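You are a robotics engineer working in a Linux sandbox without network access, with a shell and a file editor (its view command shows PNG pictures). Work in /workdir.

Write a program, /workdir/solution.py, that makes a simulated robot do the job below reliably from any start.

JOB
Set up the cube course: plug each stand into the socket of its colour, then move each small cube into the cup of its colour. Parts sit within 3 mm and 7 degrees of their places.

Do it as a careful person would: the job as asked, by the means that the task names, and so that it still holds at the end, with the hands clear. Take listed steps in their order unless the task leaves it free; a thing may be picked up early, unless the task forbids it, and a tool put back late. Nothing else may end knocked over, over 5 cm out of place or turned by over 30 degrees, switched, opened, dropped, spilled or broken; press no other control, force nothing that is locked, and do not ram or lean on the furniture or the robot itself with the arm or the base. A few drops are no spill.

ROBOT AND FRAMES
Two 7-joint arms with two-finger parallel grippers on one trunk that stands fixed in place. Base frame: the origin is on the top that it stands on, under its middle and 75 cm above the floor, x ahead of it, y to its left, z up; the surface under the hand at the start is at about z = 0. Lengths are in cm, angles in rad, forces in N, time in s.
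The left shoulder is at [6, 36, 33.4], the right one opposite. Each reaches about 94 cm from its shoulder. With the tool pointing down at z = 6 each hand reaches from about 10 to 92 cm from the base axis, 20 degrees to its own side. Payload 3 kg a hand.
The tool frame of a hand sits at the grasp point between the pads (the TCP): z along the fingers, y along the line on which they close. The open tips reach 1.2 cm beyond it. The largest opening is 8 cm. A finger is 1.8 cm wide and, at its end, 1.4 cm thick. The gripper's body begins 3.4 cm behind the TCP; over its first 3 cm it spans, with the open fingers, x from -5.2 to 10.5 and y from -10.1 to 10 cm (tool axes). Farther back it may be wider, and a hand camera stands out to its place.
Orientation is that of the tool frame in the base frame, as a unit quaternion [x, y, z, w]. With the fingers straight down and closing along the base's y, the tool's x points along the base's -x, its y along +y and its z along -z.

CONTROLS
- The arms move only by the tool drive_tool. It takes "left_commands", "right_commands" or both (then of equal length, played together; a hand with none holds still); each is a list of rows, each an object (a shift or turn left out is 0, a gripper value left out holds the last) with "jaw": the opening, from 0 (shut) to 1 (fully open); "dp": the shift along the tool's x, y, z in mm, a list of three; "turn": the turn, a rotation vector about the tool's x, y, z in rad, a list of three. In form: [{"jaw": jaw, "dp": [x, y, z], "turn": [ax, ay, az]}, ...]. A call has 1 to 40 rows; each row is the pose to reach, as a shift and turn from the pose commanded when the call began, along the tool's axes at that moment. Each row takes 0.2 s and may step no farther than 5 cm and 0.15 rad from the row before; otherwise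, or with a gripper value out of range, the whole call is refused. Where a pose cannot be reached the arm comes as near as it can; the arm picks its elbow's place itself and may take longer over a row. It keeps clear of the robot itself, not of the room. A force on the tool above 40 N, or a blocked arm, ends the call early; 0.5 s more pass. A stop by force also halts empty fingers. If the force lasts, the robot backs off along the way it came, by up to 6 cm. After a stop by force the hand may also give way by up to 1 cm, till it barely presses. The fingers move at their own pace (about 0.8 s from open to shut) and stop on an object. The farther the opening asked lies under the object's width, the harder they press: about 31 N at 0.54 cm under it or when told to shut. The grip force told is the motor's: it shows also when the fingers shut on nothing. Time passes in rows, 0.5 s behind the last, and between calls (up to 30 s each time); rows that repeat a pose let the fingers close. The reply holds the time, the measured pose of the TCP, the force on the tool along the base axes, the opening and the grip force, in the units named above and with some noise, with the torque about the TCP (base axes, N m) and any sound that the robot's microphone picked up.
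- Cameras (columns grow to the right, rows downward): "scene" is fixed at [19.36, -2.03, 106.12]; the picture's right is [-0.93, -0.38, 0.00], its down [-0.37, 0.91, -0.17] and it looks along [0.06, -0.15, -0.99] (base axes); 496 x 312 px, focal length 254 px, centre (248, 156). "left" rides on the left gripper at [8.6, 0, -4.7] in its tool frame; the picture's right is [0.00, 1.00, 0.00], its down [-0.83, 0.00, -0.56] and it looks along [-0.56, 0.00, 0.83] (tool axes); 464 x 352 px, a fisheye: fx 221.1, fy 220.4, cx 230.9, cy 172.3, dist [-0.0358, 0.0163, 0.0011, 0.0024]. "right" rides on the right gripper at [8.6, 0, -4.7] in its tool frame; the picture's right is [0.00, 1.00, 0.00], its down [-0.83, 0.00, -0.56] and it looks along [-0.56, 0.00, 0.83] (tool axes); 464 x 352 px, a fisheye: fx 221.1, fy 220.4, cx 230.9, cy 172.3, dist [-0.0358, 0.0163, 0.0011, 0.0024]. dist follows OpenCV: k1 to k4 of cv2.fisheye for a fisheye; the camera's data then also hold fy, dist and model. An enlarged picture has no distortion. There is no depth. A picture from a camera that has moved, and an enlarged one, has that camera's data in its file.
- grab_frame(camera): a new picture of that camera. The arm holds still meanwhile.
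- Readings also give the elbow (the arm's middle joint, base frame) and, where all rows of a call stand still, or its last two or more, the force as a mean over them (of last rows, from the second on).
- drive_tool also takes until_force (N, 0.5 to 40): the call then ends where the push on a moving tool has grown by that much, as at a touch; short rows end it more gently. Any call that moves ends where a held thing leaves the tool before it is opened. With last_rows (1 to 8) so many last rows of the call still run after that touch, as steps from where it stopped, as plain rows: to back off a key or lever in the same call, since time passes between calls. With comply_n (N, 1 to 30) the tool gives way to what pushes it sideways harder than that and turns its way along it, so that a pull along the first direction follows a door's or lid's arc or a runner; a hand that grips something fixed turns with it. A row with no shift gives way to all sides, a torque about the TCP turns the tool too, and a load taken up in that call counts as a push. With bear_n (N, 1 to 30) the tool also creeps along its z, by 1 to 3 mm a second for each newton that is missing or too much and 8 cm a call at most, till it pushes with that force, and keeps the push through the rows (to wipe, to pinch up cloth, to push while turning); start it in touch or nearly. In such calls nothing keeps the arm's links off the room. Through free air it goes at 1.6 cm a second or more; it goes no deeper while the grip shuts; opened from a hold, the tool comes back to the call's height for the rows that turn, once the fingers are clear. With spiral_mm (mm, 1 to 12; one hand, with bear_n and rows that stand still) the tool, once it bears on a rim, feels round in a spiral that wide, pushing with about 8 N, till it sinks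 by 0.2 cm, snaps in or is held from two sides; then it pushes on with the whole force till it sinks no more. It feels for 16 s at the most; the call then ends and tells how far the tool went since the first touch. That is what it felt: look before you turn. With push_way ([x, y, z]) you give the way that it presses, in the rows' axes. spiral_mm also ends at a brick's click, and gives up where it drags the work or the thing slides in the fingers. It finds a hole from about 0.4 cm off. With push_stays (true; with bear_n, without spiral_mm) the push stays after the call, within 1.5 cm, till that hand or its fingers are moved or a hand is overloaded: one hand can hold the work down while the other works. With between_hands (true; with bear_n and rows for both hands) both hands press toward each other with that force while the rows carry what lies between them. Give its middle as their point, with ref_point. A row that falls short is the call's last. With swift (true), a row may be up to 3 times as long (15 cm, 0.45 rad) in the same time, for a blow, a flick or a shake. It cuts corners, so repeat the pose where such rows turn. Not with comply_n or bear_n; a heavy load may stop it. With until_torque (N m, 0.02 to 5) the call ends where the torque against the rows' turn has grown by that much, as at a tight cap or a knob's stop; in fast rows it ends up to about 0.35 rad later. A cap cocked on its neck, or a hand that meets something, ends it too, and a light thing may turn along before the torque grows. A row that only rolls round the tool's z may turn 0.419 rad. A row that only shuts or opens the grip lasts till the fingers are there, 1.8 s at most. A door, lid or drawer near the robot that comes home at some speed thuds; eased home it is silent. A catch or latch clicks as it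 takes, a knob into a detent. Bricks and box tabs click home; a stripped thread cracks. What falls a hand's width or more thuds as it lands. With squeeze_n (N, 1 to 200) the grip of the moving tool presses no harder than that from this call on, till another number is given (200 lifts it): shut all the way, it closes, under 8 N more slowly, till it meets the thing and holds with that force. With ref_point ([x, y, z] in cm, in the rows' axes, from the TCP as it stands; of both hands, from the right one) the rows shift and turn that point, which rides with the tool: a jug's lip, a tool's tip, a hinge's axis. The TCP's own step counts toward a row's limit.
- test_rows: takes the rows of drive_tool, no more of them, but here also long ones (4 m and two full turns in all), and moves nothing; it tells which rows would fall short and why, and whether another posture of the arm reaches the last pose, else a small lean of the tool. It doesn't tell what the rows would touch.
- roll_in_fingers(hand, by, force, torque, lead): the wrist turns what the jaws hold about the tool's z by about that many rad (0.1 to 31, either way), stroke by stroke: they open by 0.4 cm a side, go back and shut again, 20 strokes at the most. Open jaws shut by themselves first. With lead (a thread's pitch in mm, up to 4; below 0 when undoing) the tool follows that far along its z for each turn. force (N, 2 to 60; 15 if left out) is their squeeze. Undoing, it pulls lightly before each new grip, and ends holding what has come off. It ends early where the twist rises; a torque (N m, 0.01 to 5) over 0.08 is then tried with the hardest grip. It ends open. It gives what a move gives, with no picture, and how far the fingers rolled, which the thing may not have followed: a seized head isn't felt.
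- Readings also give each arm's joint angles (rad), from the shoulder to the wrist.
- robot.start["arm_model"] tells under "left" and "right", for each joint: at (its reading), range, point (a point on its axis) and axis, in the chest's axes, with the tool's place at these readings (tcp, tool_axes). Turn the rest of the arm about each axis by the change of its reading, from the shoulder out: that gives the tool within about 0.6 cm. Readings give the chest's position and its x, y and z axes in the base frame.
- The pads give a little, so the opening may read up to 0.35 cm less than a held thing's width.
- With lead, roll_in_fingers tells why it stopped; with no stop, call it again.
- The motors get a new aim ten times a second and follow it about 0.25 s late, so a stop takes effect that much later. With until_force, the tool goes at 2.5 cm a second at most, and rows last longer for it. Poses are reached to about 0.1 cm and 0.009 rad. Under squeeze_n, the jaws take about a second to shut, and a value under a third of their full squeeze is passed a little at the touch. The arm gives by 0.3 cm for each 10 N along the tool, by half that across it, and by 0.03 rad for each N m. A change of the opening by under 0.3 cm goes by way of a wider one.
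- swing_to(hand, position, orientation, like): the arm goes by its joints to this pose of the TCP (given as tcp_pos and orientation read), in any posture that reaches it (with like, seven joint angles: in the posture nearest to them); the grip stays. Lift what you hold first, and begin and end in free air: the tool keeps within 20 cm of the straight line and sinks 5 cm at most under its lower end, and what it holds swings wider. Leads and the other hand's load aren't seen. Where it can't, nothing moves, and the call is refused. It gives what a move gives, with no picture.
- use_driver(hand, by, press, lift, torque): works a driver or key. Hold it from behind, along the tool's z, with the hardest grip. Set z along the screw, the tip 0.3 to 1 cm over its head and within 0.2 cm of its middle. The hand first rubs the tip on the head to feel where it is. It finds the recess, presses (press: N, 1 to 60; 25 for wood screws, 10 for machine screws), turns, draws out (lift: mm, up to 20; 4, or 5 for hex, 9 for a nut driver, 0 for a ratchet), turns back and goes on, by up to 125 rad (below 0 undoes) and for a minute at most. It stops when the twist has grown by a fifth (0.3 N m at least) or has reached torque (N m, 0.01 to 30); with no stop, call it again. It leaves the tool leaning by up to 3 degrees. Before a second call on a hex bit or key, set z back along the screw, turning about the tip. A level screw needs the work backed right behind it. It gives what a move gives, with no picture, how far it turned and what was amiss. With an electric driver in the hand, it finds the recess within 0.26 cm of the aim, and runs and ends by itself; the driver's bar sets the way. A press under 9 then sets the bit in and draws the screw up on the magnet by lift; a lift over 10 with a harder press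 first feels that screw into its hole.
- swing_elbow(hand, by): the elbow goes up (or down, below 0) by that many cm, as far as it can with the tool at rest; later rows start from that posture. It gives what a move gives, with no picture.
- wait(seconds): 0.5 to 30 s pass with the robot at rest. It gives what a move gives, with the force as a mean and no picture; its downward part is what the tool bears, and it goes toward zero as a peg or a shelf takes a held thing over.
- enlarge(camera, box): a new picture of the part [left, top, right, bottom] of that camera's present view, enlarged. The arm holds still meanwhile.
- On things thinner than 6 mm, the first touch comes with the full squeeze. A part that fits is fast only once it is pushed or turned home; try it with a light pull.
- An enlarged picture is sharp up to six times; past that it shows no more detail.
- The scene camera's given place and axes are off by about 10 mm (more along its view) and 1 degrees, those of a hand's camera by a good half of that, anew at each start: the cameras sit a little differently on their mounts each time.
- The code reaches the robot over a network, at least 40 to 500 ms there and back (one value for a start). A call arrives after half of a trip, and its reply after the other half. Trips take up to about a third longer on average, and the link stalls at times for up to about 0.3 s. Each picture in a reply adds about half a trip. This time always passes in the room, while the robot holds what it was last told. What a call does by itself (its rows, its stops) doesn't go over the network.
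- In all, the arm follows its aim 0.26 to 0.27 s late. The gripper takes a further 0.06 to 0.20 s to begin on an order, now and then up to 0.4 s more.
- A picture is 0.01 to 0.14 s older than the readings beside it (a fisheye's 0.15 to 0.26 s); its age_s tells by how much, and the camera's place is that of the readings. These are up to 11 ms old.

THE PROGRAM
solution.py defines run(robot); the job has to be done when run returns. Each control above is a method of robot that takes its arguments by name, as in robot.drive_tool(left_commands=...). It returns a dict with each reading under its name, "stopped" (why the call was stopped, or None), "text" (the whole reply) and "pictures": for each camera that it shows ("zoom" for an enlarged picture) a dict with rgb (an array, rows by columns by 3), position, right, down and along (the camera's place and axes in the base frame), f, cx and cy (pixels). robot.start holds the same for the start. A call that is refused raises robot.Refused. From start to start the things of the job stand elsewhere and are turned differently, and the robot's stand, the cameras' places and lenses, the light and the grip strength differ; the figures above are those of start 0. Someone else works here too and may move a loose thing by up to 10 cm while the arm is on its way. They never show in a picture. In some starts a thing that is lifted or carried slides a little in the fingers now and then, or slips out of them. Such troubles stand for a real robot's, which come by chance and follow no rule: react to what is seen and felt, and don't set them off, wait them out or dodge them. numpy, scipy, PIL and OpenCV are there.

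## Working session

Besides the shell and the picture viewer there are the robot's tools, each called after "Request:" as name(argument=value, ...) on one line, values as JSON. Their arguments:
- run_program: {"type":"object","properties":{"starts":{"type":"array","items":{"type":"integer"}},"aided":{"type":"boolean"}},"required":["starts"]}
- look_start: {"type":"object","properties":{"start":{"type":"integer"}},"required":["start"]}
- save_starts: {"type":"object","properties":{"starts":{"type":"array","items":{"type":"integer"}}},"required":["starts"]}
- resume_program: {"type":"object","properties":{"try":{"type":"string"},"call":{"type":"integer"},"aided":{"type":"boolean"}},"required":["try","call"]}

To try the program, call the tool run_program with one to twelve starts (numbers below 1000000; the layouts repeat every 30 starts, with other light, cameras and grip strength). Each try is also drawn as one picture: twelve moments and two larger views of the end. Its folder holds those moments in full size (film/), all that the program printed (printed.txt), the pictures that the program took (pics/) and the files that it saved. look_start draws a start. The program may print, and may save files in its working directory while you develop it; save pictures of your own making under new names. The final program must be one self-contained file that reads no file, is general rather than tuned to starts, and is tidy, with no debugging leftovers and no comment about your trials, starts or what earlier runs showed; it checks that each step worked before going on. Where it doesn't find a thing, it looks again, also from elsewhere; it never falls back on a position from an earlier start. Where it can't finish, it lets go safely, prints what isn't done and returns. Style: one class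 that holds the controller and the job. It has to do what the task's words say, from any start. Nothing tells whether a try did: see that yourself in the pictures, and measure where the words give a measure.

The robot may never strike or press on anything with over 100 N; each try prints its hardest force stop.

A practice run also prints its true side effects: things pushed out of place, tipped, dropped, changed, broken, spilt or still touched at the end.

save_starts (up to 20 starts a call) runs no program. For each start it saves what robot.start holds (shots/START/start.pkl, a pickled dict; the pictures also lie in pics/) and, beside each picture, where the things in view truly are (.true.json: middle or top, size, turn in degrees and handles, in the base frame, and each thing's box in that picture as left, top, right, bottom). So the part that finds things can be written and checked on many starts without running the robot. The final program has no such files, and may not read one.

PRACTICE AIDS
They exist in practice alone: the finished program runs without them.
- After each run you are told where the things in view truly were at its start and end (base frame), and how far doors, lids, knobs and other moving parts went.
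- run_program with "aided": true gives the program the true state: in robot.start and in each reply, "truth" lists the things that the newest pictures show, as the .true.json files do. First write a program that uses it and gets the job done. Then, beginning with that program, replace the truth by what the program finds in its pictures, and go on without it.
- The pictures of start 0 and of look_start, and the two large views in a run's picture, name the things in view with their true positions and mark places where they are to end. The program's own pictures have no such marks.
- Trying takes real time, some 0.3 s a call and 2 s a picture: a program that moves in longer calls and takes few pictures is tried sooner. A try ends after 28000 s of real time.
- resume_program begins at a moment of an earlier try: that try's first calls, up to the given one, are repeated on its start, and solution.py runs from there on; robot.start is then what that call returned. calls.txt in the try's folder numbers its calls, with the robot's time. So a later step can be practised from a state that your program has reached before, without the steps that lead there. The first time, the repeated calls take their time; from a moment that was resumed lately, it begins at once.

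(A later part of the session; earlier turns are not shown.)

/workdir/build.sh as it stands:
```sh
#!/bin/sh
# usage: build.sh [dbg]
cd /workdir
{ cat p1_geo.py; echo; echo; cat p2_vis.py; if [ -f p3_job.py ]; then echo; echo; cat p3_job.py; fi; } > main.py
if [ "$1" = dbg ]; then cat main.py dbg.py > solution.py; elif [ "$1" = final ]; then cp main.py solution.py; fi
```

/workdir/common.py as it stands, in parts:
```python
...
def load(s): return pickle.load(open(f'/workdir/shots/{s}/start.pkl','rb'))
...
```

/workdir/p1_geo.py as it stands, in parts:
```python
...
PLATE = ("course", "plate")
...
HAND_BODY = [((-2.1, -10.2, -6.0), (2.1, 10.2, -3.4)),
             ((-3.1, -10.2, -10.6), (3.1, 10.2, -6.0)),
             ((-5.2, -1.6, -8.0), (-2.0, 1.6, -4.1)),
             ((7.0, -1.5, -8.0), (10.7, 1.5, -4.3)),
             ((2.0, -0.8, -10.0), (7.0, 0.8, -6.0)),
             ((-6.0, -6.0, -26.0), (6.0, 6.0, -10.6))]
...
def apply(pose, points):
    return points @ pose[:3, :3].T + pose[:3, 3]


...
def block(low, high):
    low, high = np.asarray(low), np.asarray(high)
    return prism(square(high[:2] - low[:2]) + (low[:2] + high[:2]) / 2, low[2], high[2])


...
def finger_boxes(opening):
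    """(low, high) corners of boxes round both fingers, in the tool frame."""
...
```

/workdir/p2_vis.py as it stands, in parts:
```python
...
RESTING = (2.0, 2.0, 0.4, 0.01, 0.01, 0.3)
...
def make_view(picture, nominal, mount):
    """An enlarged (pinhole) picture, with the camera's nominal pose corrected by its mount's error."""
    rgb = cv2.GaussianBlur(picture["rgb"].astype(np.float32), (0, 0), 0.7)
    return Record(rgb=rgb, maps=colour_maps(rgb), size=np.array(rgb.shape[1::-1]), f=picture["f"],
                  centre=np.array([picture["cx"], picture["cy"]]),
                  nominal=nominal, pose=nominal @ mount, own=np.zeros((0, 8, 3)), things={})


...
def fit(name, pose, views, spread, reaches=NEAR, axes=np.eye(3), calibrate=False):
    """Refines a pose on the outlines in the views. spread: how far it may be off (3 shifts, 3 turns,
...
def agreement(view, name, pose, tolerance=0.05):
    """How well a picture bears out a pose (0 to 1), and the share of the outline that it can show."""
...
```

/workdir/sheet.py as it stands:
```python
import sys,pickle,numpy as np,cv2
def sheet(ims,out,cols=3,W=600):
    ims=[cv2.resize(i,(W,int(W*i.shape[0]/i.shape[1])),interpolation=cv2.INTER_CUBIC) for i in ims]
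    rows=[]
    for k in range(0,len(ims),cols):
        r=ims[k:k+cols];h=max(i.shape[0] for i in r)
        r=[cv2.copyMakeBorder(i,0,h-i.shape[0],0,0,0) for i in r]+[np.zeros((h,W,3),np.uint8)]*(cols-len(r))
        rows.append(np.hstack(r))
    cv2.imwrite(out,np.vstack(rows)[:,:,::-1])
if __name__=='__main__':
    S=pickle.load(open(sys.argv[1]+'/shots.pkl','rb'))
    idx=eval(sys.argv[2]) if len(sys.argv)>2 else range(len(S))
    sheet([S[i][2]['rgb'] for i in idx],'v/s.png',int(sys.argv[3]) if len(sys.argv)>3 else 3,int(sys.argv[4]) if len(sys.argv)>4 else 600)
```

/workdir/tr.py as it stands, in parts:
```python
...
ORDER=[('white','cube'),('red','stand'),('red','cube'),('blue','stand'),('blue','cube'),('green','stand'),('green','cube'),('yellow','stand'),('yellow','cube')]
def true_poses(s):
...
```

```bash
cd /workdir && cat p3_job.py
```

```text
# ---------------------------------------------------------------------------------- the job

SURVEY = [("right", (45, -22), -40), ("right", (55, -48), -40), ("left", (48, -15), 20), ("left", (30, 10), 60),
          ("left", (55, 12), 0), ("left", (20, -10), 0), ("right", (30, -58), 0), ("right", (66, -25), 0)]
HANDOVER = np.array([48.0, -10.0, 0.0])
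ATTEMPTS = 8


class CubeCourse:
    """The controller and the job. A step that doesn't work raises RuntimeError and is tried again."""

    def __init__(self, robot):
        self.robot, self.readings = robot, dict(robot.start)
        self.hand = None
        self.cameras = {hand: np.linalg.inv(self.tool(hand)) @ camera_pose(robot.start["pictures"][hand])
                        for hand in ARMS}
        self.mounts = {}
        self.things, self.sightings, self.last_place = {}, {}, {}
        self.held, self.grip = None, None
        self.out_of_reach = {hand: [] for hand in ARMS}
        self.failed_grasps = []
        self.attempts = dict.fromkeys(STANDS + CUBES, 0)

    # ------------------------------------------------------------------ moving

    def tool(self, hand=None):
        hand = hand or self.hand
        rotation = Rotation.from_quat(self.readings[f"{hand}_orientation"]).as_matrix()
        return frame(self.readings[f"{hand}_tcp_pos"], rotation)

    def opening(self):
        return self.readings[f"{self.hand}_grip_width"]

    def commands(self, origin, poses, **jaw):
        steps = [np.linalg.inv(origin) @ pose for pose in poses]
        return {f"{self.hand}_commands":
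                [dict(dp=(10 * step[:3, 3]).tolist(), turn=rotvec(step).tolist(), **jaw) for step in steps]}

    def drive(self, waypoints, **options):
        """Moves through the waypoints; returns whether the move ran to its end."""
        poses = [self.tool()]
        for waypoint in waypoints:
            poses += eased(self.hand, poses[-1], waypoint)
        poses.append(poses[-1])
        for first in range(0, len(poses) - 1, 40):
            rows = self.commands(poses[first], poses[first + 1:first + 41])
            self.readings.update(self.robot.drive_tool(**rows, **options))
            self.check_hold()
            if self.readings["stopped"]:
                return False
        return True

    def check_hold(self):
        if self.held and abs(self.opening() - width_of(self.held)) > 0.6:
            name, self.held = self.held, None
            self.things[name] = self.tool() @ self.grip
            self.forget(name)
            raise RuntimeError(f"the {' '.join(name)} is not between the fingers")

    def set_jaws(self, width):
        rows = self.commands(np.eye(4), [np.eye(4)], jaw=min(width / MAX_OPENING, 1.0))
        self.readings.update(self.robot.drive_tool(**rows))

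    def rise(self, height):
        self.drive([raised(self.tool(), height)])

    def swing(self, hand, angles):
        pose = tool_at(self.robot.start["arm_model"][hand], angles, self.readings["chest position"])
        orientation = Rotation.from_matrix(pose[:3, :3]).as_quat()
        self.readings.update(self.robot.swing_to(hand=hand, position=pose[:3, 3].tolist(),
                                                 orientation=orientation.tolist(), like=angles))
        if gap(self.tool(hand), pose)[0] > 3:
            raise RuntimeError(f"the {hand} arm was stopped on its way")

    def withdraw(self, posture):
        """Lifts the working hand clear of the bench and swings it to a posture."""
        tool = self.tool()
        if tool[2, 3] < 23:
            self.drive([raised(tool, 24 - tool[2, 3])])
        self.swing(self.hand, posture)

    def use(self, hand):
        """Makes an arm the working one, with its elbow up, and parks the other."""
        if self.hand != hand:
            self.hand = next(other for other in ARMS if other != hand)
            self.withdraw(ARMS[self.hand].parked)
            self.hand = hand
            self.withdraw(ARMS[hand].ready)
        elif abs(self.readings[f"{hand}_joint angles"][2]) > 0.9:
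            self.withdraw(ARMS[hand].ready)

    def obstacles(self, without=None):
        clouds = [apply(pose, SHAPES[name].cloud) for name, pose in self.things.items() if name != without]
        return np.concatenate([ROBOT_FEET, *clouds])

    def route(self, start, end, name=None, grip=None):
        """Waypoints up, across and down, as low as the hand and its load can safely pass."""
        boxes = HAND_BODY + finger_boxes(MAX_OPENING) + (load_boxes(name, grip) if name else [])
        cloud = self.obstacles(name)
        cloud = cloud[:len(ROBOT_FEET):-1]
        for height in np.arange(min(start[2, 3], end[2, 3]), 32, 1.5):
            first, last = (raised(pose, max(height - pose[2, 3], 0)) for pose in (start, end))
            if all(lowest(boxes, pose) > CLUTTER_TOP + 2 and box_distance(boxes, pose, cloud) > 1.3
                   for pose in eased(self.hand, first, last)):
                break
        return [pose for pose, lifted in ((first, height > start[2, 3]), (last, height > end[2, 3])) if lifted] + [end]

    def reaches(self, waypoints):
        """Whether the working arm can follow the waypoints."""
        poses = [self.tool()]
        for waypoint in waypoints:
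            distance, angle = gap(poses[-1], waypoint)
            count = 1 if distance < 12 and angle < 25 else 5
            poses += between(self.hand, poses[-1], waypoint, np.linspace(0, 1, count + 1)[1:])
        return "short" not in self.robot.test_rows(**self.commands(poses[0], poses[1:]))["text"]

    def travel(self, end):
        if not self.drive(self.route(self.tool(), end, self.held, self.grip)):
            raise RuntimeError("the hand met something on its way")
        distance, angle = gap(self.tool(), end)
        if distance > 1.0 or angle > 4:
            self.out_of_reach[self.hand].append(end)
            raise RuntimeError("the hand fell short of its aim")

    def align(self, aim, point, tolerance):
        """Corrects the pose until a point of the tool frame is over the place that aim gives it."""
        for _ in range(3):
            miss = apply(aim, point) - apply(self.tool(), point)
            if np.linalg.norm(miss[:2]) < tolerance and gap(self.tool(), aim)[1] < 0.6:
                return
            self.drive([aim], until_force=6)

    # ------------------------------------------------------------------ looking

    def face(self, point, distance, twist=0, lean=10):
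        """Brings the camera to where it faces a point, with the wrist twisted about that far."""
        camera = self.cameras[self.hand]
        middle = np.subtract(*heading_of(self.hand, frame(point, DOWN)))
        options = []
        for more_twist, more_lean in itertools.product((0, -25, 25, -50, 50, -80, 80), (0, -12, 12, -25)):
            axes = turn("z", middle + twist + more_twist) @ turn("y", lean + more_lean) @ DOWN @ camera[:3, :3]
            tool = frame(point - distance * axes @ unit(np.array([0, -0.15, 1])), axes) @ np.linalg.inv(camera)
            tool = raised(tool, max(19 - tool[2, 3], 0))
            if strain(self.hand, tool) < np.inf:
                options.append((abs(more_twist) / 25 + abs(more_lean) / 11, tool))
        for _, tool in sorted(options, key=lambda option: option[0]):
            if self.reaches(self.route(self.tool(), tool)):
                self.travel(tool)
                return True
        return False

    def look(self, point, radius):
        """An enlarged picture of what lies within radius of a point."""
        lens, tool = self.robot.start["pictures"][self.hand], self.tool()
        nominal, mount = tool @ self.cameras[self.hand], self.mounts.get(self.hand, np.eye(4))
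        way = apply(np.linalg.inv(nominal @ mount), point)
        middle = (lens["cx"], lens["cy"]) + lens["f"] * np.arctan2(np.hypot(*way[:2]), way[2]) * unit(way[:2])
        half = lens["f"] * np.arctan2(radius, np.linalg.norm(way))
        box = np.r_[np.maximum(middle - half, 0), np.minimum(middle + half, lens["rgb"].shape[1::-1])]
        picture = self.robot.enlarge(camera=self.hand, box=box.astype(int).tolist())["pictures"]["zoom"]
        view = make_view(picture, nominal, mount)
        view.own = apply(tool, np.array([block(*box) for box in finger_boxes(self.opening()) + HAND_BODY[:1]]))
        if self.held:
            self.things[self.held] = tool @ self.grip
        view.things = dict(self.things)
        return view

    def forget(self, name):
        self.last_place[name] = self.things.pop(name)[:3, 3]

    def take_in(self, view):
        """Brings what is known of the stands and cubes in line with a picture."""
        options = []
        known = [name for name in self.things if name not in (PLATE, self.held)]
        for name in sorted(known, key=lambda name: depth_of(view, self.things[name][:3, 3])):
            pose = self.things[name]
            if agreement(view, name, pose)[1] < 0.35:
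                continue
            fitted = refine(name, pose, [view], KNOWN, FAR[1:])
            if agreement(view, name, fitted)[0] < 0.6:
                options.append((name, pose))
                self.forget(name)
                del view.things[name]
                continue
            views = self.sightings[name][-2:] + [view]
            joint = refine(name, fitted, views, LOOSE, NEAR)
            if agreement(view, name, joint)[0] > agreement(view, name, fitted)[0] - 0.1:
                fitted = joint
            else:
                views = [view]
            self.things[name] = view.things[name] = fitted
            self.sightings[name] = views
        for group in (STANDS, CUBES):
            options += [(name, pose) for name in group if name not in self.things for pose in candidates(view, name)]
        while options:
            credits = [credit(view, name, pose) for name, pose in options]
            if max(credits) < 0.65:
                break
            name, pose = options[np.argmax(credits)]
            self.things[name] = view.things[name] = pose
            self.sightings[name] = [view]
            options = [option for option in options if option[0] != name]

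    def examine(self, hand, point, distance, twist):
        self.use(hand)
        if self.face(point, distance, twist):
            view = self.look(point, 0.66 * distance)
            self.take_in(view)
            return view

    def find_plate(self):
        for point, twist in itertools.product(((32, -20, 0), (32, 0, 0), (48, -25, 0)), (0, -60)):
            if self.face(np.array(point), 38, twist, 15):
                view = self.look(np.array(point), 28)
                pose = fit(PLATE, guess_plate(view), [view], (2, 2, 2, 0.03, 0.03, 0.2), FAR)
                score, share = agreement(view, PLATE, pose, 0.15)
                if score > 0.5 and share > 0.4:
                    self.things[PLATE] = frame(pose[:3, 3] * (1, 1, 0), turn("z", yaw_of(pose)))
                    return
        raise RuntimeError("the course plate was not found")

    def calibrate(self):
        """Finds how the working hand's camera sits on its mount, from several views of the plate."""
        if PLATE not in self.things:
            self.find_plate()
        middle, views = self.things[PLATE][:3, 3] + (0, 0, 2), []
        for distance, twist, lean in ((30, 0, 20), (25, 70, 10), (27, -70, 15), (28, -30, 0), (32, 40, 25)):
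            if self.face(middle, distance, twist, lean):
                views.append(self.look(middle, 14))
            if len(views) >= 3:
                for view in views:
                    view.pose = view.nominal
                pose = fit(PLATE, self.things[PLATE], views, LEVEL, (1.5, 1.2) + FAR, calibrate=True)
                if np.median([agreement(view, PLATE, pose)[0] for view in views]) > 0.65:
                    self.things[PLATE] = levelled(pose)
                    self.mounts[self.hand] = np.linalg.inv(views[0].nominal) @ views[0].pose
                    return
        self.forget(PLATE)
        raise RuntimeError(f"the {self.hand} camera could not be calibrated")

    def survey(self):
        for hand, (x, y), twist in SURVEY[:4]:
            if hand not in self.mounts or PLATE not in self.things:
                self.use(hand)
                self.calibrate()
            self.examine(hand, np.array([x, y, 0]), 36, twist)

    def search(self, name):
        """Looks for a thing, first round the place where it was, then all over the bench."""
        views = [(hand, point, 36, twist + more) for more in (0, 90) for hand, point, twist in SURVEY]
        views.sort(key=lambda view: view[0] != self.hand)
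        if name in self.last_place:
            views[:0] = [(self.hand, self.last_place[name][:2], 30, twist) for twist in (0, 80, -80)]
        for hand, (x, y), distance, twist in views:
            if name not in self.things:
                self.examine(hand, np.array([x, y, 0]), distance, twist)
        if name not in self.things:
            raise RuntimeError(f"the {' '.join(name)} was not found")

    # ------------------------------------------------------------------ planning

    def base_of(self, name):
        """The thing that has the socket or the cup for this one."""
        stand = (name[0], "stand")
        return stand if name in CUBES and stand in STANDS else PLATE

    def homes(self, name):
        """The poses in which a thing is where it belongs."""
        base = self.base_of(name)
        if base != PLATE:
            position = (0, 0, CUBE - CUP_DEPTH)
        elif name in CUBES:
            position = (*PLACES["white"], WHITE_CUP_TOP + CUBE - CUP_DEPTH)
        else:
            position = (*PLACES[name[0]], PLATE_TOP + height_of(name))
        home = levelled(self.things[base]) @ frame(position)
        return [home @ spin(angle) for angle in range(0, 360, period_of(name))]

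    def is_home(self, name):
        if name not in self.things or self.base_of(name) not in self.things or name == self.held:
            return False
        gaps = [gap(self.things[name], home) for home in self.homes(name)]
        return any(distance < 0.3 and angle < 6 for distance, angle in gaps)

    def crowding(self, hand, name, grip, tool, cloud):
        """A cost for how near the hand comes to other things on its way down to a pose."""
        if any(gap(tool, raised(pose, tool[2, 3] - pose[2, 3]))[0] < 1 and gap(tool, pose)[1] < 6
               for pose in self.out_of_reach[hand]):
            return np.inf
        fingers = finger_boxes(width_of(name) + 2 * FINGER_GAP)
        room = min(lowest(fingers, tool) - 0.5, lowest(HAND_BODY, tool) - CLUTTER_TOP + 0.5)
        cloud = cloud[np.linalg.norm(cloud[:, :2] - tool[:2, 3], axis=1) < 30]
        for height in np.linspace(0, HOVER, 4):
            if room > 0.25:
                room = min(room, box_distance(HAND_BODY + fingers, raised(tool, height), cloud))
        return 2 * ramp(room, 1.2, 0.25) ** 2 if room > 0.25 else np.inf

    def placings(self, hand, name, grip, targets):
        """The ways to put down a gripped thing at one of the (cost, pose) targets."""
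        for (cost, target), drop in itertools.product(targets, (0.0, 0.35, 0.7) if name in CUBES else (0.0,)):
            place = raised(target, drop) @ np.linalg.inv(grip)
            yield Record(cost=cost + 3 * drop + strain(hand, place), hand=hand, name=name, grip=grip,
                         target=target, drop=drop, place=place)

    def plans(self, name, targets, hands):
        """The ways to take a thing and put it down at one of the targets, the best first."""
        pose, cloud, options, pick_costs = self.things[name], self.obstacles(name), [], {}
        for hand, (cost, grip) in itertools.product(hands, grips(name, pose)):
            pick = pose @ np.linalg.inv(grip)
            cost += strain(hand, pick) + 1.5 * (hand != self.hand)
            cost += sum(4 for other in self.failed_grasps if gap(pick, other)[0] < 2 and gap(pick, other)[1] < 45)
            for option in self.placings(hand, name, grip, targets) if cost < np.inf else ():
                option.cost, option.pick = option.cost + cost, pick
                options.append(option)

        def crowding(option):
            key = option.hand, id(option.grip)
            if key not in pick_costs:
                own = box_distance(HAND_BODY, option.pick, apply(pose, SHAPES[name].cloud))
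                pick_costs[key] = self.crowding(option.hand, name, option.grip, option.pick, cloud) if own > 0.3 else np.inf
            if pick_costs[key] == np.inf:
                return np.inf
            return pick_costs[key] + self.crowding(option.hand, name, option.grip, option.place, cloud)

        return cheapest(options, crowding)

    def hover_over(self, name, place):
        return raised(place, 5.5 if name in STANDS else HOVER)

    def choose(self, options):
        """The first plan that its arm can carry out; that arm is made the working one."""
        for plan in itertools.islice(options, 300):
            if any(gap(pose, other)[0] < 1 and gap(pose, other)[1] < 6
                   for pose in (plan.pick, plan.place) for other in self.out_of_reach[plan.hand]):
                continue
            self.use(plan.hand)
            over_pick, over_place = raised(plan.pick, HOVER), raised(plan.place, HOVER)
            going = self.route(self.tool(), over_pick) + [plan.pick]
            carrying = [over_pick] + self.route(over_pick, over_place, plan.name, plan.grip) + [plan.place]
            if self.reaches(going + carrying):
                return plan
            self.out_of_reach[plan.hand].append(plan.place if self.reaches(going) else plan.pick)
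        return None

    def resting_places(self, name):
        """(cost, pose) for bare places within reach of both arms where a thing can be taken anew."""
        spots = []
        for twist in (0, 60):
            view = None if spots else self.examine(self.hand, HANDOVER, 36, twist)
            spots = spots or view and bare_spots(view, HANDOVER) or []
        spots = [spot for spot in spots if all(np.linalg.norm(spot[:2] - arm.shoulder[:2]) < 72 for arm in ARMS.values())]
        rests = [on_bench(name, home[:3, :3]) for home in self.homes(name)]
        return [(0.3 * index, frame(spot) @ rest) for index, spot in enumerate(spots[:5]) for rest in rests]

    # ------------------------------------------------------------------ handling

    def pick(self, plan):
        """Takes a thing; returns False if it turns out not to be where the plan has it."""
        name = plan.name
        self.travel(raised(plan.pick, HOVER))
        self.take_in(self.look(self.things[name][:3, 3] - (0, 0, 2), 11))
        if name not in self.things:
            return False
        pose = levelled(self.things[name])
        distance, angle = gap(pose, plan.pick @ plan.grip)
        if distance > 0.8 or angle > 8:
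            return False
        pick = pose @ np.linalg.inv(plan.grip)
        if self.crowding(self.hand, name, plan.grip, pick, self.obstacles(name)) == np.inf:
            return False
        self.set_jaws(width_of(name) + 2 * FINGER_GAP)
        self.drive([raised(pick, 3.0)])
        self.drive([pick], until_force=5)
        if self.tool()[2, 3] > pick[2, 3] + 0.5:
            self.failed_grasps.append(pick)
            raise RuntimeError(f"the fingers met something beside the {' '.join(name)}")
        self.align(pick, np.zeros(3), 0.08)
        self.set_jaws(0)
        self.held, self.grip = name, squared_up(np.linalg.inv(self.tool()) @ pose)
        self.rise(HOVER)
        return True

    def measure_grip(self, view):
        name, tool = self.held, self.tool()
        best, best_score = None, 0.0
        for shift, sink, lean in [(0, 0, 0), *itertools.product((0, -0.8, 0.8), (0, 0.7), (0, -15, 15))]:
            start = tool @ frame((shift, 0, sink), turn("y", lean)) @ self.grip
            pose = refine(name, start, [view], PINCHED, FAR[1:], tool[:3, :3])
            score = agreement(view, name, pose)[0]
            if score > best_score:
                best, best_score = pose, score
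            if best_score > 0.8:
                break
        if best_score < 0.5:
            raise RuntimeError(f"the {' '.join(name)} could not be seen in the hand")
        self.grip = np.linalg.inv(tool) @ best
        self.things[name] = view.things[name] = best

    def place(self, targets, base=None):
        """Puts the held thing down at one of the (cost, pose) targets, which lie on the thing base."""
        name = self.held
        for _ in range(5):
            cloud = self.obstacles(name)
            options = cheapest(list(self.placings(self.hand, name, self.grip, targets)),
                               lambda option: self.crowding(self.hand, name, self.grip, option.place, cloud))
            plan = next((option for option in options if self.reaches(
                self.route(self.tool(), raised(option.place, HOVER), name, self.grip) + [option.place])), None)
            if plan is None:
                break
            self.travel(raised(plan.place, HOVER))
            view = self.look(self.tool()[:3, 3] - (0, 0, 2 + height_of(name) / 2), 10)
            self.measure_grip(view)
            target = plan.target
            if base:
                seen = fit(base, self.things[base], [view], FIXED)
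                if agreement(view, base, seen)[0] < 0.5:
                    raise RuntimeError(f"the place for the {' '.join(name)} looks different")
                target = levelled(seen) @ np.linalg.inv(levelled(self.things[base])) @ target
            place = raised(target, plan.drop) @ np.linalg.inv(self.grip)
            if gap(place, plan.place)[1] > 30 or self.crowding(self.hand, name, self.grip, place, cloud) == np.inf:
                continue
            depth = 0 if not base else CUP_DEPTH if name in CUBES else SOCKET_TOP - PLATE_TOP
            if self.lower(place, depth - plan.drop, plan.drop):
                self.release(target)
                return
            self.rise(3.0)
        raise RuntimeError(f"the {' '.join(name)} could not be put in its place")

    def lower(self, place, depth, drop):
        """Lowers the held thing by feel over its last way, of which depth lies in a socket or cup."""
        over = raised(place, depth + 0.45)
        self.drive([raised(place, depth + 1.6)])
        if not self.drive([over], until_force=5):
            return False
        self.align(over, apply(self.grip, np.array([0, 0, -height_of(self.held)])), 0.05)
        self.drive([raised(place, 0 if drop else -0.25)], until_force=10 if depth else 4)
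        return self.tool()[2, 3] - place[2, 3] < (0.2 if depth else 0.5)

    def release(self, pose):
        name, self.held = self.held, None
        self.set_jaws(width_of(name) + 2 * FINGER_GAP)
        self.things[name], self.sightings[name] = pose, []
        self.rise(HOVER)
        self.take_in(self.look(pose[:3, 3] - (0, 0, 2), 11))

    def move(self, name):
        """Takes a thing to its home, or else to where it can be taken better."""
        if name not in self.things:
            self.search(name)
        homes = [(0, home) for home in self.homes(name)]
        plan = self.choose(self.plans(name, homes, ARMS))
        if plan:
            if self.pick(plan):
                self.place(homes, self.base_of(name))
            return
        places = self.resting_places(name)
        plan = name in self.things and self.choose(self.plans(name, places, ARMS))
        if not plan:
            raise RuntimeError(f"there is no way to take the {' '.join(name)}")
        if self.pick(plan):
            self.place(places)

    def recover(self):
        """After a setback: sets down what is held and lifts the hand clear."""
        if self.held:
            self.drive([raised(self.tool(), -20)], until_force=4)
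            name, self.held = self.held, None
            self.forget(name)
        self.set_jaws(max(self.opening(), CUP + 2 * FINGER_GAP))
        self.rise(HOVER)

    # ------------------------------------------------------------------ the steps in their order

    def undone(self):
        return [name for name in STANDS + CUBES if not self.is_home(name)]

    def next_thing(self):
        """All stands come before any cube; a thing that keeps failing waits for the others."""
        undone = self.undone()
        due = [name for name in undone if name in STANDS] or undone
        due = [name for name in due if self.attempts[name] < ATTEMPTS]
        return min(due, key=lambda name: self.attempts[name] // 3, default=None)

    def work(self):
        self.survey()
        while name := self.next_thing():
            self.attempts[name] += 1
            try:
                self.move(name)
            except RuntimeError as setback:
                print(f"Setback: {setback}.")
                self.recover()
        self.withdraw(ARMS[self.hand].ready)
        for name in self.undone():
            print(f"Not done: the {' '.join(name)} is not in its place.")


def run(robot):
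    CubeCourse(robot).work()
```

```bash
cd /workdir && cat dv.py tr.py t3.py e6.py common.py && ls v runs runs/011* | head -120
```

```text
from main import *
from sheet import sheet
import pickle,time
np.set_printoptions(precision=3,suppress=True,linewidth=160)
CAM=frame((8.6,0,-4.7),Rotation.from_matrix(np.array([[0,1,0],[-.827,0,-.562],[-.562,0,.827]]).T).as_matrix())
def own(view,opening=8):
    tool=view.nominal@np.linalg.inv(CAM)
    return apply(tool,np.array([block(*b) for b in finger_boxes(opening)]))
def draw(view,things,k=2):
    im=cv2.resize(np.clip(view.rgb,0,255).astype(np.uint8),None,fx=k,fy=k,interpolation=cv2.INTER_CUBIC)
    for s in view.own:
        h=cv2.convexHull(np.int32(np.clip(project(view,s),-3000,3000)*k)); cv2.polylines(im,[h],True,(255,0,255),1)
    for name,pose in things.items():
        line=outline(view,name,pose)
        if len(line.points)<1: continue
        off,clear=find_edges(view,line,0.15)
        for p,c in zip(line.pixels,clear):
            q=(p+.5)*k-.5
            cv2.circle(im,(int(q[0]*16),int(q[1]*16)),20,(255,255,255) if c else (255,0,255),-1,cv2.LINE_AA,4)
            cv2.circle(im,(int(q[0]*16),int(q[1]*16)),10,(0,0,0),-1,cv2.LINE_AA,4)
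    return im
def desc(p): return '%s yaw %.2f tilt %.2f'%(p[:3,3],yaw_of(p),tilt_of(p))
from dv import *
import json
ORDER=[('white','cube'),('red','stand'),('red','cube'),('blue','stand'),('blue','cube'),('green','stand'),('green','cube'),('yellow','stand'),('yellow','cube')]
def true_poses(s):
    T=[t for t in json.load(open(f'/workdir/shots/{s%30}/pics/000_scene.true.json'))['things'] if 'cube' in t['name'] and 'tray' not in t['name']]
    assert len(T)==9,(s,len(T))
    P={}
    for n,t in zip(ORDER,T):
        assert abs(t['size'][2]-height_of(n))<.01
        R=turn('z',t['yaw']+90)
        if t['tilt']>20: P[n]=None; P[n,'c']=np.array(t['centre']); continue
        P[n]=frame(t['centre'],R)@frame((0,0,height_of(n)/2))
    return P
from tr import *
import sys
D=pickle.load(open('D.pkl','rb'))
def mid(name,pose): return apply(pose,np.array([0,0,-height_of(name)/2]))
for s,L in D:
    P=true_poses(s); V=[]
    for tag,h,pic,nom,tool,m,plate in L:
        if tag=='cal': continue
        v=make_view(pic,nom,m); v.own=apply(tool,np.array([block(*b) for b in finger_boxes(8)+HAND_BODY[:1]])); v.things={PLATE:plate}; V.append(v)
    t=time.time(); out=[]
    for colour in ('blue','yellow','green','red','white'):
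        names=[n for n in STANDS+CUBES if n[0]==colour]
        while names:
            res=[(locate(n,V,[]),n) for n in names]; (e,p),n=max(res,key=lambda r:r[0][0])
            if e<0.45: out.append('MISSING %s %.2f'%(names,e)); break
            for v in V: v.things[n]=p
            names.remove(n)
            if P[n] is None: out.append('%s%s ev%.1f e%.2f t%.0f'%(n[0][0],n[1][0],e,np.linalg.norm(mid(n,p)-P[n,'c']),tilt_of(p)))
            else: out.append('%s%s ev%.1f e%.2f a%.0f'%(n[0][0],n[1][0],e,gap(p,P[n])[0],min(gap(p@spin(a),P[n])[1] for a in range(0,360,period_of(n)))))
    print(s,'%.0fs'%(time.time()-t),'; '.join(out),flush=True)
    sheet([draw(v,v.things) for v in V],'v/d%d.png'%s,3,640)
import pickle
class Survey:
    def __init__(s,robot):
        s.robot,s.readings,s.hand=robot,dict(robot.start),None
        s.cameras={h:np.linalg.inv(s.tool(h))@camera_pose(robot.start['pictures'][h]) for h in ARMS}
        s.shots=[]
    def tool(s,h=None):
        h=h or s.hand
        return frame(s.readings[h+'_tcp_pos'],Rotation.from_quat(s.readings[h+'_orientation']).as_matrix())
    def rows(s,poses,origin=None):
        inv=np.linalg.inv(s.tool() if origin is None else origin)
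        return [{'dp':(10*(inv@p)[:3,3]).tolist(),'turn':rotvec(inv@p).tolist()} for p in poses]
    def swing(s,h,q):
        p=tool_at(s.robot.start['arm_model'][h],q,s.robot.start['chest position'])
        s.readings.update(s.robot.swing_to(hand=h,position=p[:3,3].tolist(),orientation=Rotation.from_matrix(p[:3,:3]).as_quat().tolist(),like=q))
        0 and print('swing',h,s.readings[h+'_joint angles'],s.readings['t'],s.readings['stopped'])
    def go(s,end):
        P=eased(s.hand,s.tool(),end)+[end]
        for i in range(0,len(P),40):
            s.readings.update(s.robot.drive_tool(**{s.hand+'_commands':s.rows(P[i:i+40],P[i-1] if i else None)}))
        0 and print('go',len(P),s.hand,end[:3,3].round(1),np.round(gap(s.tool(),end),2),s.readings[s.hand+'_joint angles'],s.readings['t'],s.readings['stopped'])
    def view_from(s,point,distance,twist,lean):
        point=np.array(point,float); opts=[]
        mid=np.subtract(*heading_of(s.hand,frame(point,DOWN)))
        for extra,dl in itertools.product((0,-25,25,-50,50),(0,-15,15,-30)):
            R=turn('z',mid+twist+extra)@turn('y',lean+dl)@DOWN@s.cameras[s.hand][:3,:3]
            tool=frame(point-distance*R@unit(np.array([0,-.15,1])),R)@np.linalg.inv(s.cameras[s.hand])
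            if strain(s.hand,tool)<np.inf and tool[2,3]>18: opts.append((abs(extra)/25+abs(dl)/14,tool))
        for c,tool in sorted(opts,key=lambda o:o[0]):
            r=s.robot.test_rows(**{s.hand+'_commands':s.rows(between(s.hand,s.tool(),tool,np.linspace(0,1,6)[1:]))})
            if 'short' not in r['text']:
                if c: print('cost',c)
                s.go(tool); return True
            print(tool[:3,3].round(1),r['text'][:150])
        print('no view',point)
    def look(s,point,radius,tag):
        lens=s.robot.start['pictures'][s.hand]; nominal=s.tool()@s.cameras[s.hand]
        d=apply(np.linalg.inv(nominal),np.array(point,float))
        c=np.array([lens['cx'],lens['cy']])+lens['f']*np.arctan2(np.hypot(*d[:2]),d[2])*unit(d[:2])
        half=lens['f']*np.arctan2(radius,np.linalg.norm(d))
        box=np.r_[np.maximum(c-half,0),np.minimum(c+half,lens['rgb'].shape[1::-1])]
        pic=s.robot.enlarge(camera=s.hand,box=[int(b) for b in box])['pictures']['zoom']
        s.shots.append((tag,s.hand,pic,nominal,s.tool()))
def run(robot):
    s=Survey(robot)
    for hand,other,pts in (('right','left',[(45,-22,0),(55,-48,0)]),('left','right',[(48,-15,0),(30,10,0)])):
        s.swing(other,ARMS[other].parked); s.swing(hand,ARMS[hand].ready); s.hand=hand
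        if hand=='right':
            s.view_from((32,-20,0),38,0,15); s.look((32,-20,0),28,'over')
            v=make_view(s.shots[-1][2],s.shots[-1][3],np.eye(4)); plate=guess_plate(v); print('plate',plate[:3,3],yaw_of(plate))
        for d,tw,lean in ((30,0,20),(25,70,10),(27,-70,15)):
            if s.view_from(plate[:3,3]+(0,0,2),d,tw,lean): s.look(plate[:3,3]+(0,0,2),14,'cal')
        for p,tw in zip(pts,(-40,-40) if hand=='right' else (20,60)):
            if abs(s.readings[hand+'_joint angles'][2])>0.8: s.swing(hand,ARMS[hand].ready)
            if s.view_from(p,36,tw,10): s.look(p,25,'survey')
    pickle.dump(s.shots,open('shots.pkl','wb'))
import pickle,json,numpy as np,cv2
def load(s): return pickle.load(open(f'/workdir/shots/{s}/start.pkl','rb'))
def truth(s):
    T={}
    for c in ('scene','left','right'):
        for t in json.load(open(f'/workdir/shots/{s}/pics/000_{c}.true.json'))['things']:
            T.setdefault((t['name'],tuple(t['centre'])),t)
    return list(T.values())
def project(p,P):
    P=np.asarray(P,float); d=P-np.asarray(p['position'])
    x=d@np.asarray(p['right']);y=d@np.asarray(p['down']);z=d@np.asarray(p['along'])
    if p.get('model')=='fisheye':
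        r=np.hypot(x,y);th=np.arctan2(r,z);k=p['dist']
        td=th*(1+k[0]*th**2+k[1]*th**4+k[2]*th**6+k[3]*th**8);s=td/np.maximum(r,1e-9)
        return np.stack([p['cx']+p['f']*x*s,p['cy']+p['fy']*y*s],-1)
    return np.stack([p['cx']+p['f']*x/z,p['cy']+p.get('fy',p['f'])*y/z],-1)
def ortho(p,x0,x1,y0,y1,z,ppc):
    X,Y=np.meshgrid(np.arange(x1,x0,-1/ppc),np.arange(y1,y0,-1/ppc),indexing='ij')
    uv=project(p,np.stack([X,Y,np.full_like(X,z)],-1)).astype(np.float32)
    return cv2.remap(p['rgb'],uv[...,0],uv[...,1],cv2.INTER_CUBIC)
runs:
002_start1
004_start2
005_start2
006_start8
007_start8
008_start8
009_start6
010_start6
011_start1
011_start11
011_start13
011_start18
011_start20
011_start24

runs/011_start1:
calls.txt
film
film.png
pics
printed.txt
shots.pkl
solution.py

runs/011_start11:
calls.txt
film
film.png
pics
printed.txt
shots.pkl
solution.py

runs/011_start13:
calls.txt
film
film.png
pics
printed.txt
shots.pkl
solution.py

runs/011_start18:
calls.txt
film
film.png
pics
printed.txt
shots.pkl
solution.py

runs/011_start20:
calls.txt
film
film.png
pics
printed.txt
shots.pkl
solution.py

runs/011_start24:
calls.txt
film
film.png
pics
printed.txt
shots.pkl
solution.py

v:
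cal.npy
d1.png
d11.png
d13.png
d18.png
d20.png
d24.png
d6.png
m0.png
m1.png
m2.png
m3.png
m4.png
o0.png
o1.png
s.png
```

View /workdir/v/d6.png

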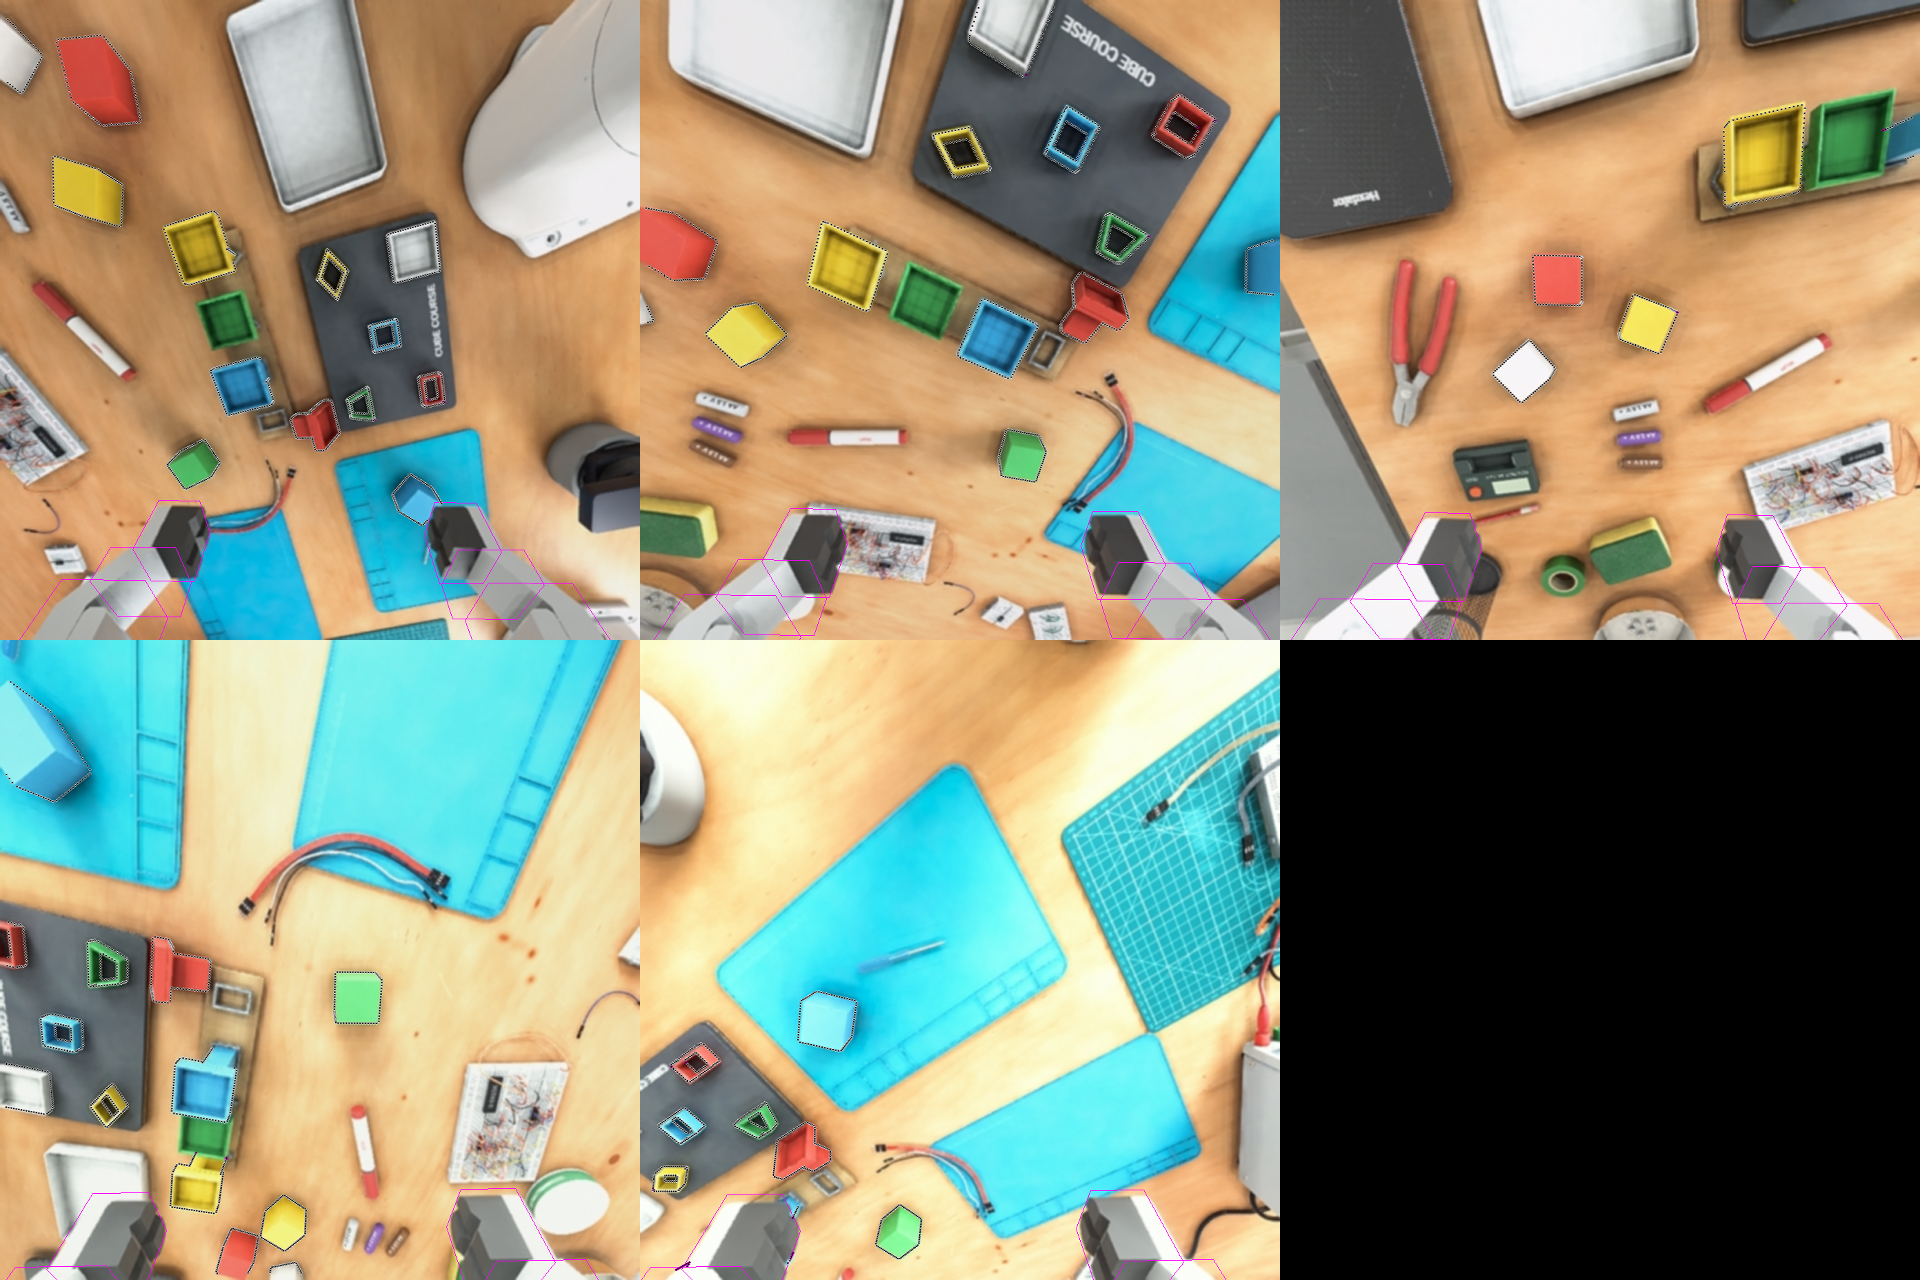

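```bash
cd /workdir && ./build.sh && export OMP_NUM_THREADS=1 OPENBLAS_NUM_THREADS=1 && cat > t7.py <<'EOF'
from tr import *
import sys
D=pickle.load(open('D.pkl','rb'))
for s,L in D:
    P=true_poses(s); V=[]
    for tag,h,pic,nom,tool,m,plate in L:
        if tag=='cal': continue
        v=make_view(pic,nom,m); v.own=apply(tool,np.array([block(*b) for b in finger_boxes(8)+HAND_BODY[:1]])); v.things={PLATE:plate,**{n:P[n] for n in ORDER if P[n] is not None}}; V.append(v)
    print('start',s,[ (v.size.tolist(),round(v.f)) for v in V])
    for n in ORDER:
        if P[n] is None: continue
        print('  ',n,' '.join('%.2f/%.2f'%agreement(v,n,P[n]) for v in V),' | ',' '.join('%.2f'%agreement(v,n,fit(n,P[n],[v],RESTING))[0] for v in V))
EOF
time python t7.py
```

```text
start 6 [([464, 464], 224), ([464, 464], 245), ([464, 464], 245), ([464, 464], 246), ([464, 464], 243)]
   ('white', 'cube') 0.57/0.39 0.96/0.10 0.98/1.00 0.82/0.32 0.00/0.00  |  0.96 1.00 1.00 0.84 0.00
   ('red', 'cube') 0.52/1.00 0.73/0.71 0.95/1.00 0.79/0.77 0.00/0.00  |  0.96 0.99 0.97 0.99 0.00
   ('blue', 'stand') 0.82/1.00 0.92/1.00 0.29/0.10 0.84/1.00 0.39/0.13  |  0.83 0.97 0.79 0.87 0.60
   ('blue', 'cube') 0.60/0.88 0.66/0.41 0.00/0.00 0.67/0.71 0.93/1.00  |  0.71 0.77 0.00 0.94 0.99
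   ('green', 'stand') 0.74/1.00 0.61/1.00 0.53/1.00 0.48/0.78 0.00/0.00  |  0.75 0.67 0.87 0.74 0.00
   ('green', 'cube') 0.88/1.00 0.88/1.00 0.00/0.00 0.93/1.00 0.79/1.00  |  0.91 0.93 0.00 0.99 0.99
   ('yellow', 'stand') 0.95/1.00 0.90/1.00 0.64/1.00 0.45/0.97 0.00/0.10  |  0.95 0.93 0.89 0.60 0.00
   ('yellow', 'cube') 0.68/1.00 0.87/1.00 0.84/1.00 0.86/1.00 0.00/0.00  |  0.99 1.00 0.84 0.96 0.00
start 1 [([464, 464], 224), ([464, 464], 245), ([464, 464], 245), ([464, 464], 244), ([464, 464], 244)]
   ('white', 'cube') 0.53/0.96 0.69/1.00 0.95/1.00 0.68/1.00 0.00/0.00  |  0.98 1.00 0.99 0.98 0.00
   ('red', 'stand') 0.69/1.00 0.62/1.00 0.29/0.31 0.36/1.00 0.00/0.00  |  0.85 0.79 0.95 0.59 0.00
   ('red', 'cube') 0.52/0.54 0.77/0.34 0.61/1.00 0.27/0.54 0.32/0.16  |  0.97 0.88 0.82 0.96 0.93
   ('blue', 'stand') 0.62/1.00 0.66/1.00 0.00/0.00 0.65/1.00 0.74/0.76  |  0.75 0.80 0.00 0.71 0.98
   ('blue', 'cube') 0.55/1.00 0.65/0.22 0.00/0.00 0.67/0.92 0.86/1.00  |  0.67 0.80 0.00 0.96 0.90
   ('green', 'stand') 0.66/1.00 0.78/1.00 0.45/1.00 0.50/0.93 0.00/0.17  |  0.75 0.87 0.89 0.82 0.00
   ('green', 'cube') 0.82/1.00 0.86/1.00 0.45/0.96 0.80/1.00 0.70/0.71  |  0.92 0.91 0.93 0.94 0.99
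   ('yellow', 'stand') 0.63/1.00 0.75/1.00 0.54/1.00 0.57/0.63 0.11/0.23  |  0.95 0.84 0.75 0.63 0.07
   ('yellow', 'cube') 0.20/0.38 0.00/0.00 0.94/1.00 0.78/0.44 0.00/0.00  |  0.94 0.00 1.00 0.94 0.00
start 11 [([464, 464], 225), ([464, 464], 243), ([464, 464], 244), ([464, 464], 245), ([464, 464], 244)]
   ('white', 'cube') 0.88/0.80 0.89/1.00 0.98/1.00 0.70/1.00 0.00/0.00  |  0.99 1.00 0.99 0.99 0.00
   ('red', 'cube') 0.82/1.00 0.87/1.00 0.80/0.39 0.98/1.00 0.60/1.00  |  0.96 0.96 0.98 0.99 0.96
   ('blue', 'stand') 0.77/1.00 0.87/1.00 0.00/0.00 0.71/1.00 0.34/0.18  |  0.79 0.93 0.00 0.95 0.89
   ('blue', 'cube') 0.53/1.00 0.64/0.82 0.00/0.00 0.70/1.00 0.84/1.00  |  0.70 0.72 0.00 0.85 0.94
   ('green', 'stand') 0.52/1.00 0.58/1.00 0.75/0.16 0.66/0.78 0.00/0.21  |  0.67 0.83 0.78 0.85 0.00
   ('green', 'cube') 0.98/1.00 0.90/1.00 0.84/1.00 0.65/1.00 0.04/0.19  |  0.99 0.98 0.97 0.98 0.50
   ('yellow', 'stand') 0.86/1.00 0.81/1.00 0.81/1.00 0.51/1.00 0.05/0.43  |  0.93 0.88 0.94 0.82 0.44
   ('yellow', 'cube') 0.75/1.00 0.76/1.00 0.80/1.00 0.57/1.00 0.00/0.00  |  0.84 0.91 0.86 0.95 0.00
start 13 [([464, 464], 223), ([464, 464], 243), ([464, 464], 243), ([464, 464], 245), ([464, 464], 244)]
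   ('white', 'cube') 0.32/1.00 0.57/1.00 0.98/1.00 0.37/1.00 0.00/0.00  |  0.91 0.97 1.00 0.92 0.00
   ('red', 'cube') 0.37/1.00 0.70/1.00 0.66/1.00 0.84/1.00 0.12/0.23  |  0.93 0.96 0.92 0.94 1.00
   ('blue', 'stand') 0.69/1.00 0.84/1.00 0.00/0.00 0.89/1.00 0.00/0.00  |  0.75 0.91 0.00 0.93 0.00
   ('blue', 'cube') 0.49/1.00 0.24/0.43 0.00/0.00 0.27/1.00 0.83/1.00  |  0.86 0.83 0.00 0.75 0.85
   ('green', 'stand') 0.48/1.00 0.59/1.00 0.25/0.17 0.37/0.81 0.00/0.21  |  0.80 0.83 0.76 0.81 0.00
   ('green', 'cube') 0.65/1.00 0.82/1.00 0.64/1.00 0.18/0.46 0.13/0.49  |  0.96 0.99 0.93 0.76 0.92
   ('yellow', 'stand') 0.85/1.00 0.91/1.00 0.27/1.00 0.57/0.90 0.06/0.31  |  0.94 0.97 0.93 0.94 0.03
   ('yellow', 'cube') 0.36/1.00 0.60/1.00 0.00/0.00 0.95/1.00 0.44/1.00  |  0.91 0.94 0.00 0.99 0.89
start 18 [([464, 464], 224), ([464, 464], 243), ([464, 464], 245), ([464, 464], 244), ([464, 464], 242)]
   ('white', 'cube') 0.39/0.71 0.38/0.76 0.95/1.00 0.69/1.00 0.00/0.00  |  0.98 1.00 0.98 0.92 0.00
   ('red', 'stand') 0.55/1.00 0.58/1.00 0.00/0.00 0.73/1.00 0.69/0.98  |  0.75 0.84 0.00 0.81 0.75
   ('red', 'cube') 0.60/1.00 0.55/1.00 0.73/1.00 0.55/0.71 0.71/0.37  |  0.97 0.98 0.91 0.73 0.99
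   ('blue', 'stand') 0.75/1.00 0.90/1.00 0.19/0.10 0.83/1.00 0.00/0.00  |  0.92 0.98 0.98 0.90 0.00
   ('blue', 'cube') 0.49/1.00 0.54/1.00 0.00/0.00 0.71/1.00 0.88/1.00  |  0.80 0.77 0.00 0.84 0.93
   ('green', 'stand') 0.70/1.00 0.61/1.00 0.34/0.97 0.51/0.67 0.00/0.11  |  0.83 0.75 0.90 0.81 0.00
   ('green', 'cube') 0.00/0.00 0.00/0.00 0.72/1.00 0.70/0.42 0.00/0.00  |  0.00 0.00 0.99 0.98 0.00
   ('yellow', 'stand') 0.81/1.00 0.71/1.00 0.67/1.00 0.58/0.89 0.24/0.37  |  0.97 0.94 0.82 0.79 0.67
   ('yellow', 'cube') 0.28/0.42 0.00/0.00 0.94/1.00 0.58/0.60 0.00/0.00  |  0.94 0.00 0.99 0.80 0.00
start 20 [([464, 464], 225), ([464, 464], 245), ([464, 464], 244), ([464, 464], 244), ([464, 464], 245)]
   ('white', 'cube') 0.88/1.00 0.97/1.00 0.61/0.27 0.97/1.00 0.90/1.00  |  0.95 1.00 0.95 1.00 0.97
   ('red', 'cube') 0.62/1.00 0.77/1.00 0.00/0.00 0.93/1.00 0.84/1.00  |  0.92 0.95 0.00 0.95 0.90
   ('blue', 'stand') 0.78/1.00 0.88/1.00 0.00/0.00 0.88/1.00 0.84/0.34  |  0.81 0.95 0.00 0.93 0.84
   ('blue', 'cube') 0.68/1.00 0.55/0.42 0.00/0.00 0.72/1.00 0.90/1.00  |  0.82 0.91 0.00 0.81 0.99
   ('green', 'stand') 0.55/1.00 0.61/1.00 0.00/0.00 0.70/0.79 0.00/0.00  |  0.64 0.78 0.00 0.88 0.00
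   ('green', 'cube') 0.52/0.58 0.57/1.00 0.79/1.00 0.96/1.00 0.00/0.00  |  0.98 0.99 0.98 0.99 0.00
   ('yellow', 'stand') 0.90/1.00 0.84/1.00 0.77/0.90 0.81/0.93 0.00/0.11  |  0.93 0.93 0.92 0.84 0.00
   ('yellow', 'cube') 0.78/1.00 0.83/1.00 0.95/1.00 0.77/0.92 0.00/0.00  |  0.95 0.99 0.98 0.84 0.00
start 24 [([464, 464], 224), ([464, 464], 243), ([464, 464], 244), ([464, 464], 245), ([464, 464], 244)]
   ('white', 'cube') 0.20/1.00 0.38/1.00 0.00/0.00 0.95/1.00 0.63/1.00  |  0.83 0.92 0.00 1.00 1.00
   ('red', 'stand') 0.52/0.77 0.45/0.72 0.00/0.00 0.64/1.00 0.54/1.00  |  0.76 0.79 0.00 0.86 0.87
   ('red', 'cube') 0.04/0.76 0.09/0.56 0.54/1.00 0.47/0.64 0.00/0.00  |  0.92 0.99 0.98 0.99 0.00
   ('blue', 'stand') 0.71/1.00 0.68/1.00 0.00/0.00 0.88/1.00 0.50/0.82  |  0.87 0.93 0.00 0.93 0.98
   ('blue', 'cube') 0.31/1.00 0.00/0.00 0.00/0.00 0.80/0.28 0.77/1.00  |  0.77 0.00 0.00 0.88 0.91
   ('green', 'stand') 0.71/1.00 0.53/1.00 0.00/0.00 0.70/0.82 0.46/0.15  |  0.72 0.83 0.00 0.86 0.67
   ('green', 'cube') 0.00/0.00 0.22/0.73 0.68/1.00 0.52/0.57 0.00/0.00  |  0.00 0.90 0.98 0.95 0.00
   ('yellow', 'stand') 0.62/0.95 0.82/1.00 0.09/0.67 0.51/1.00 0.00/0.00  |  0.89 0.97 0.85 0.77 0.00
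   ('yellow', 'cube') 0.32/0.94 0.61/1.00 0.33/1.00 0.65/1.00 0.00/0.00  |  0.89 0.95 0.87 0.86 0.00
real	0m12.277s
user	0m10.892s
sys	0m0.788s
```

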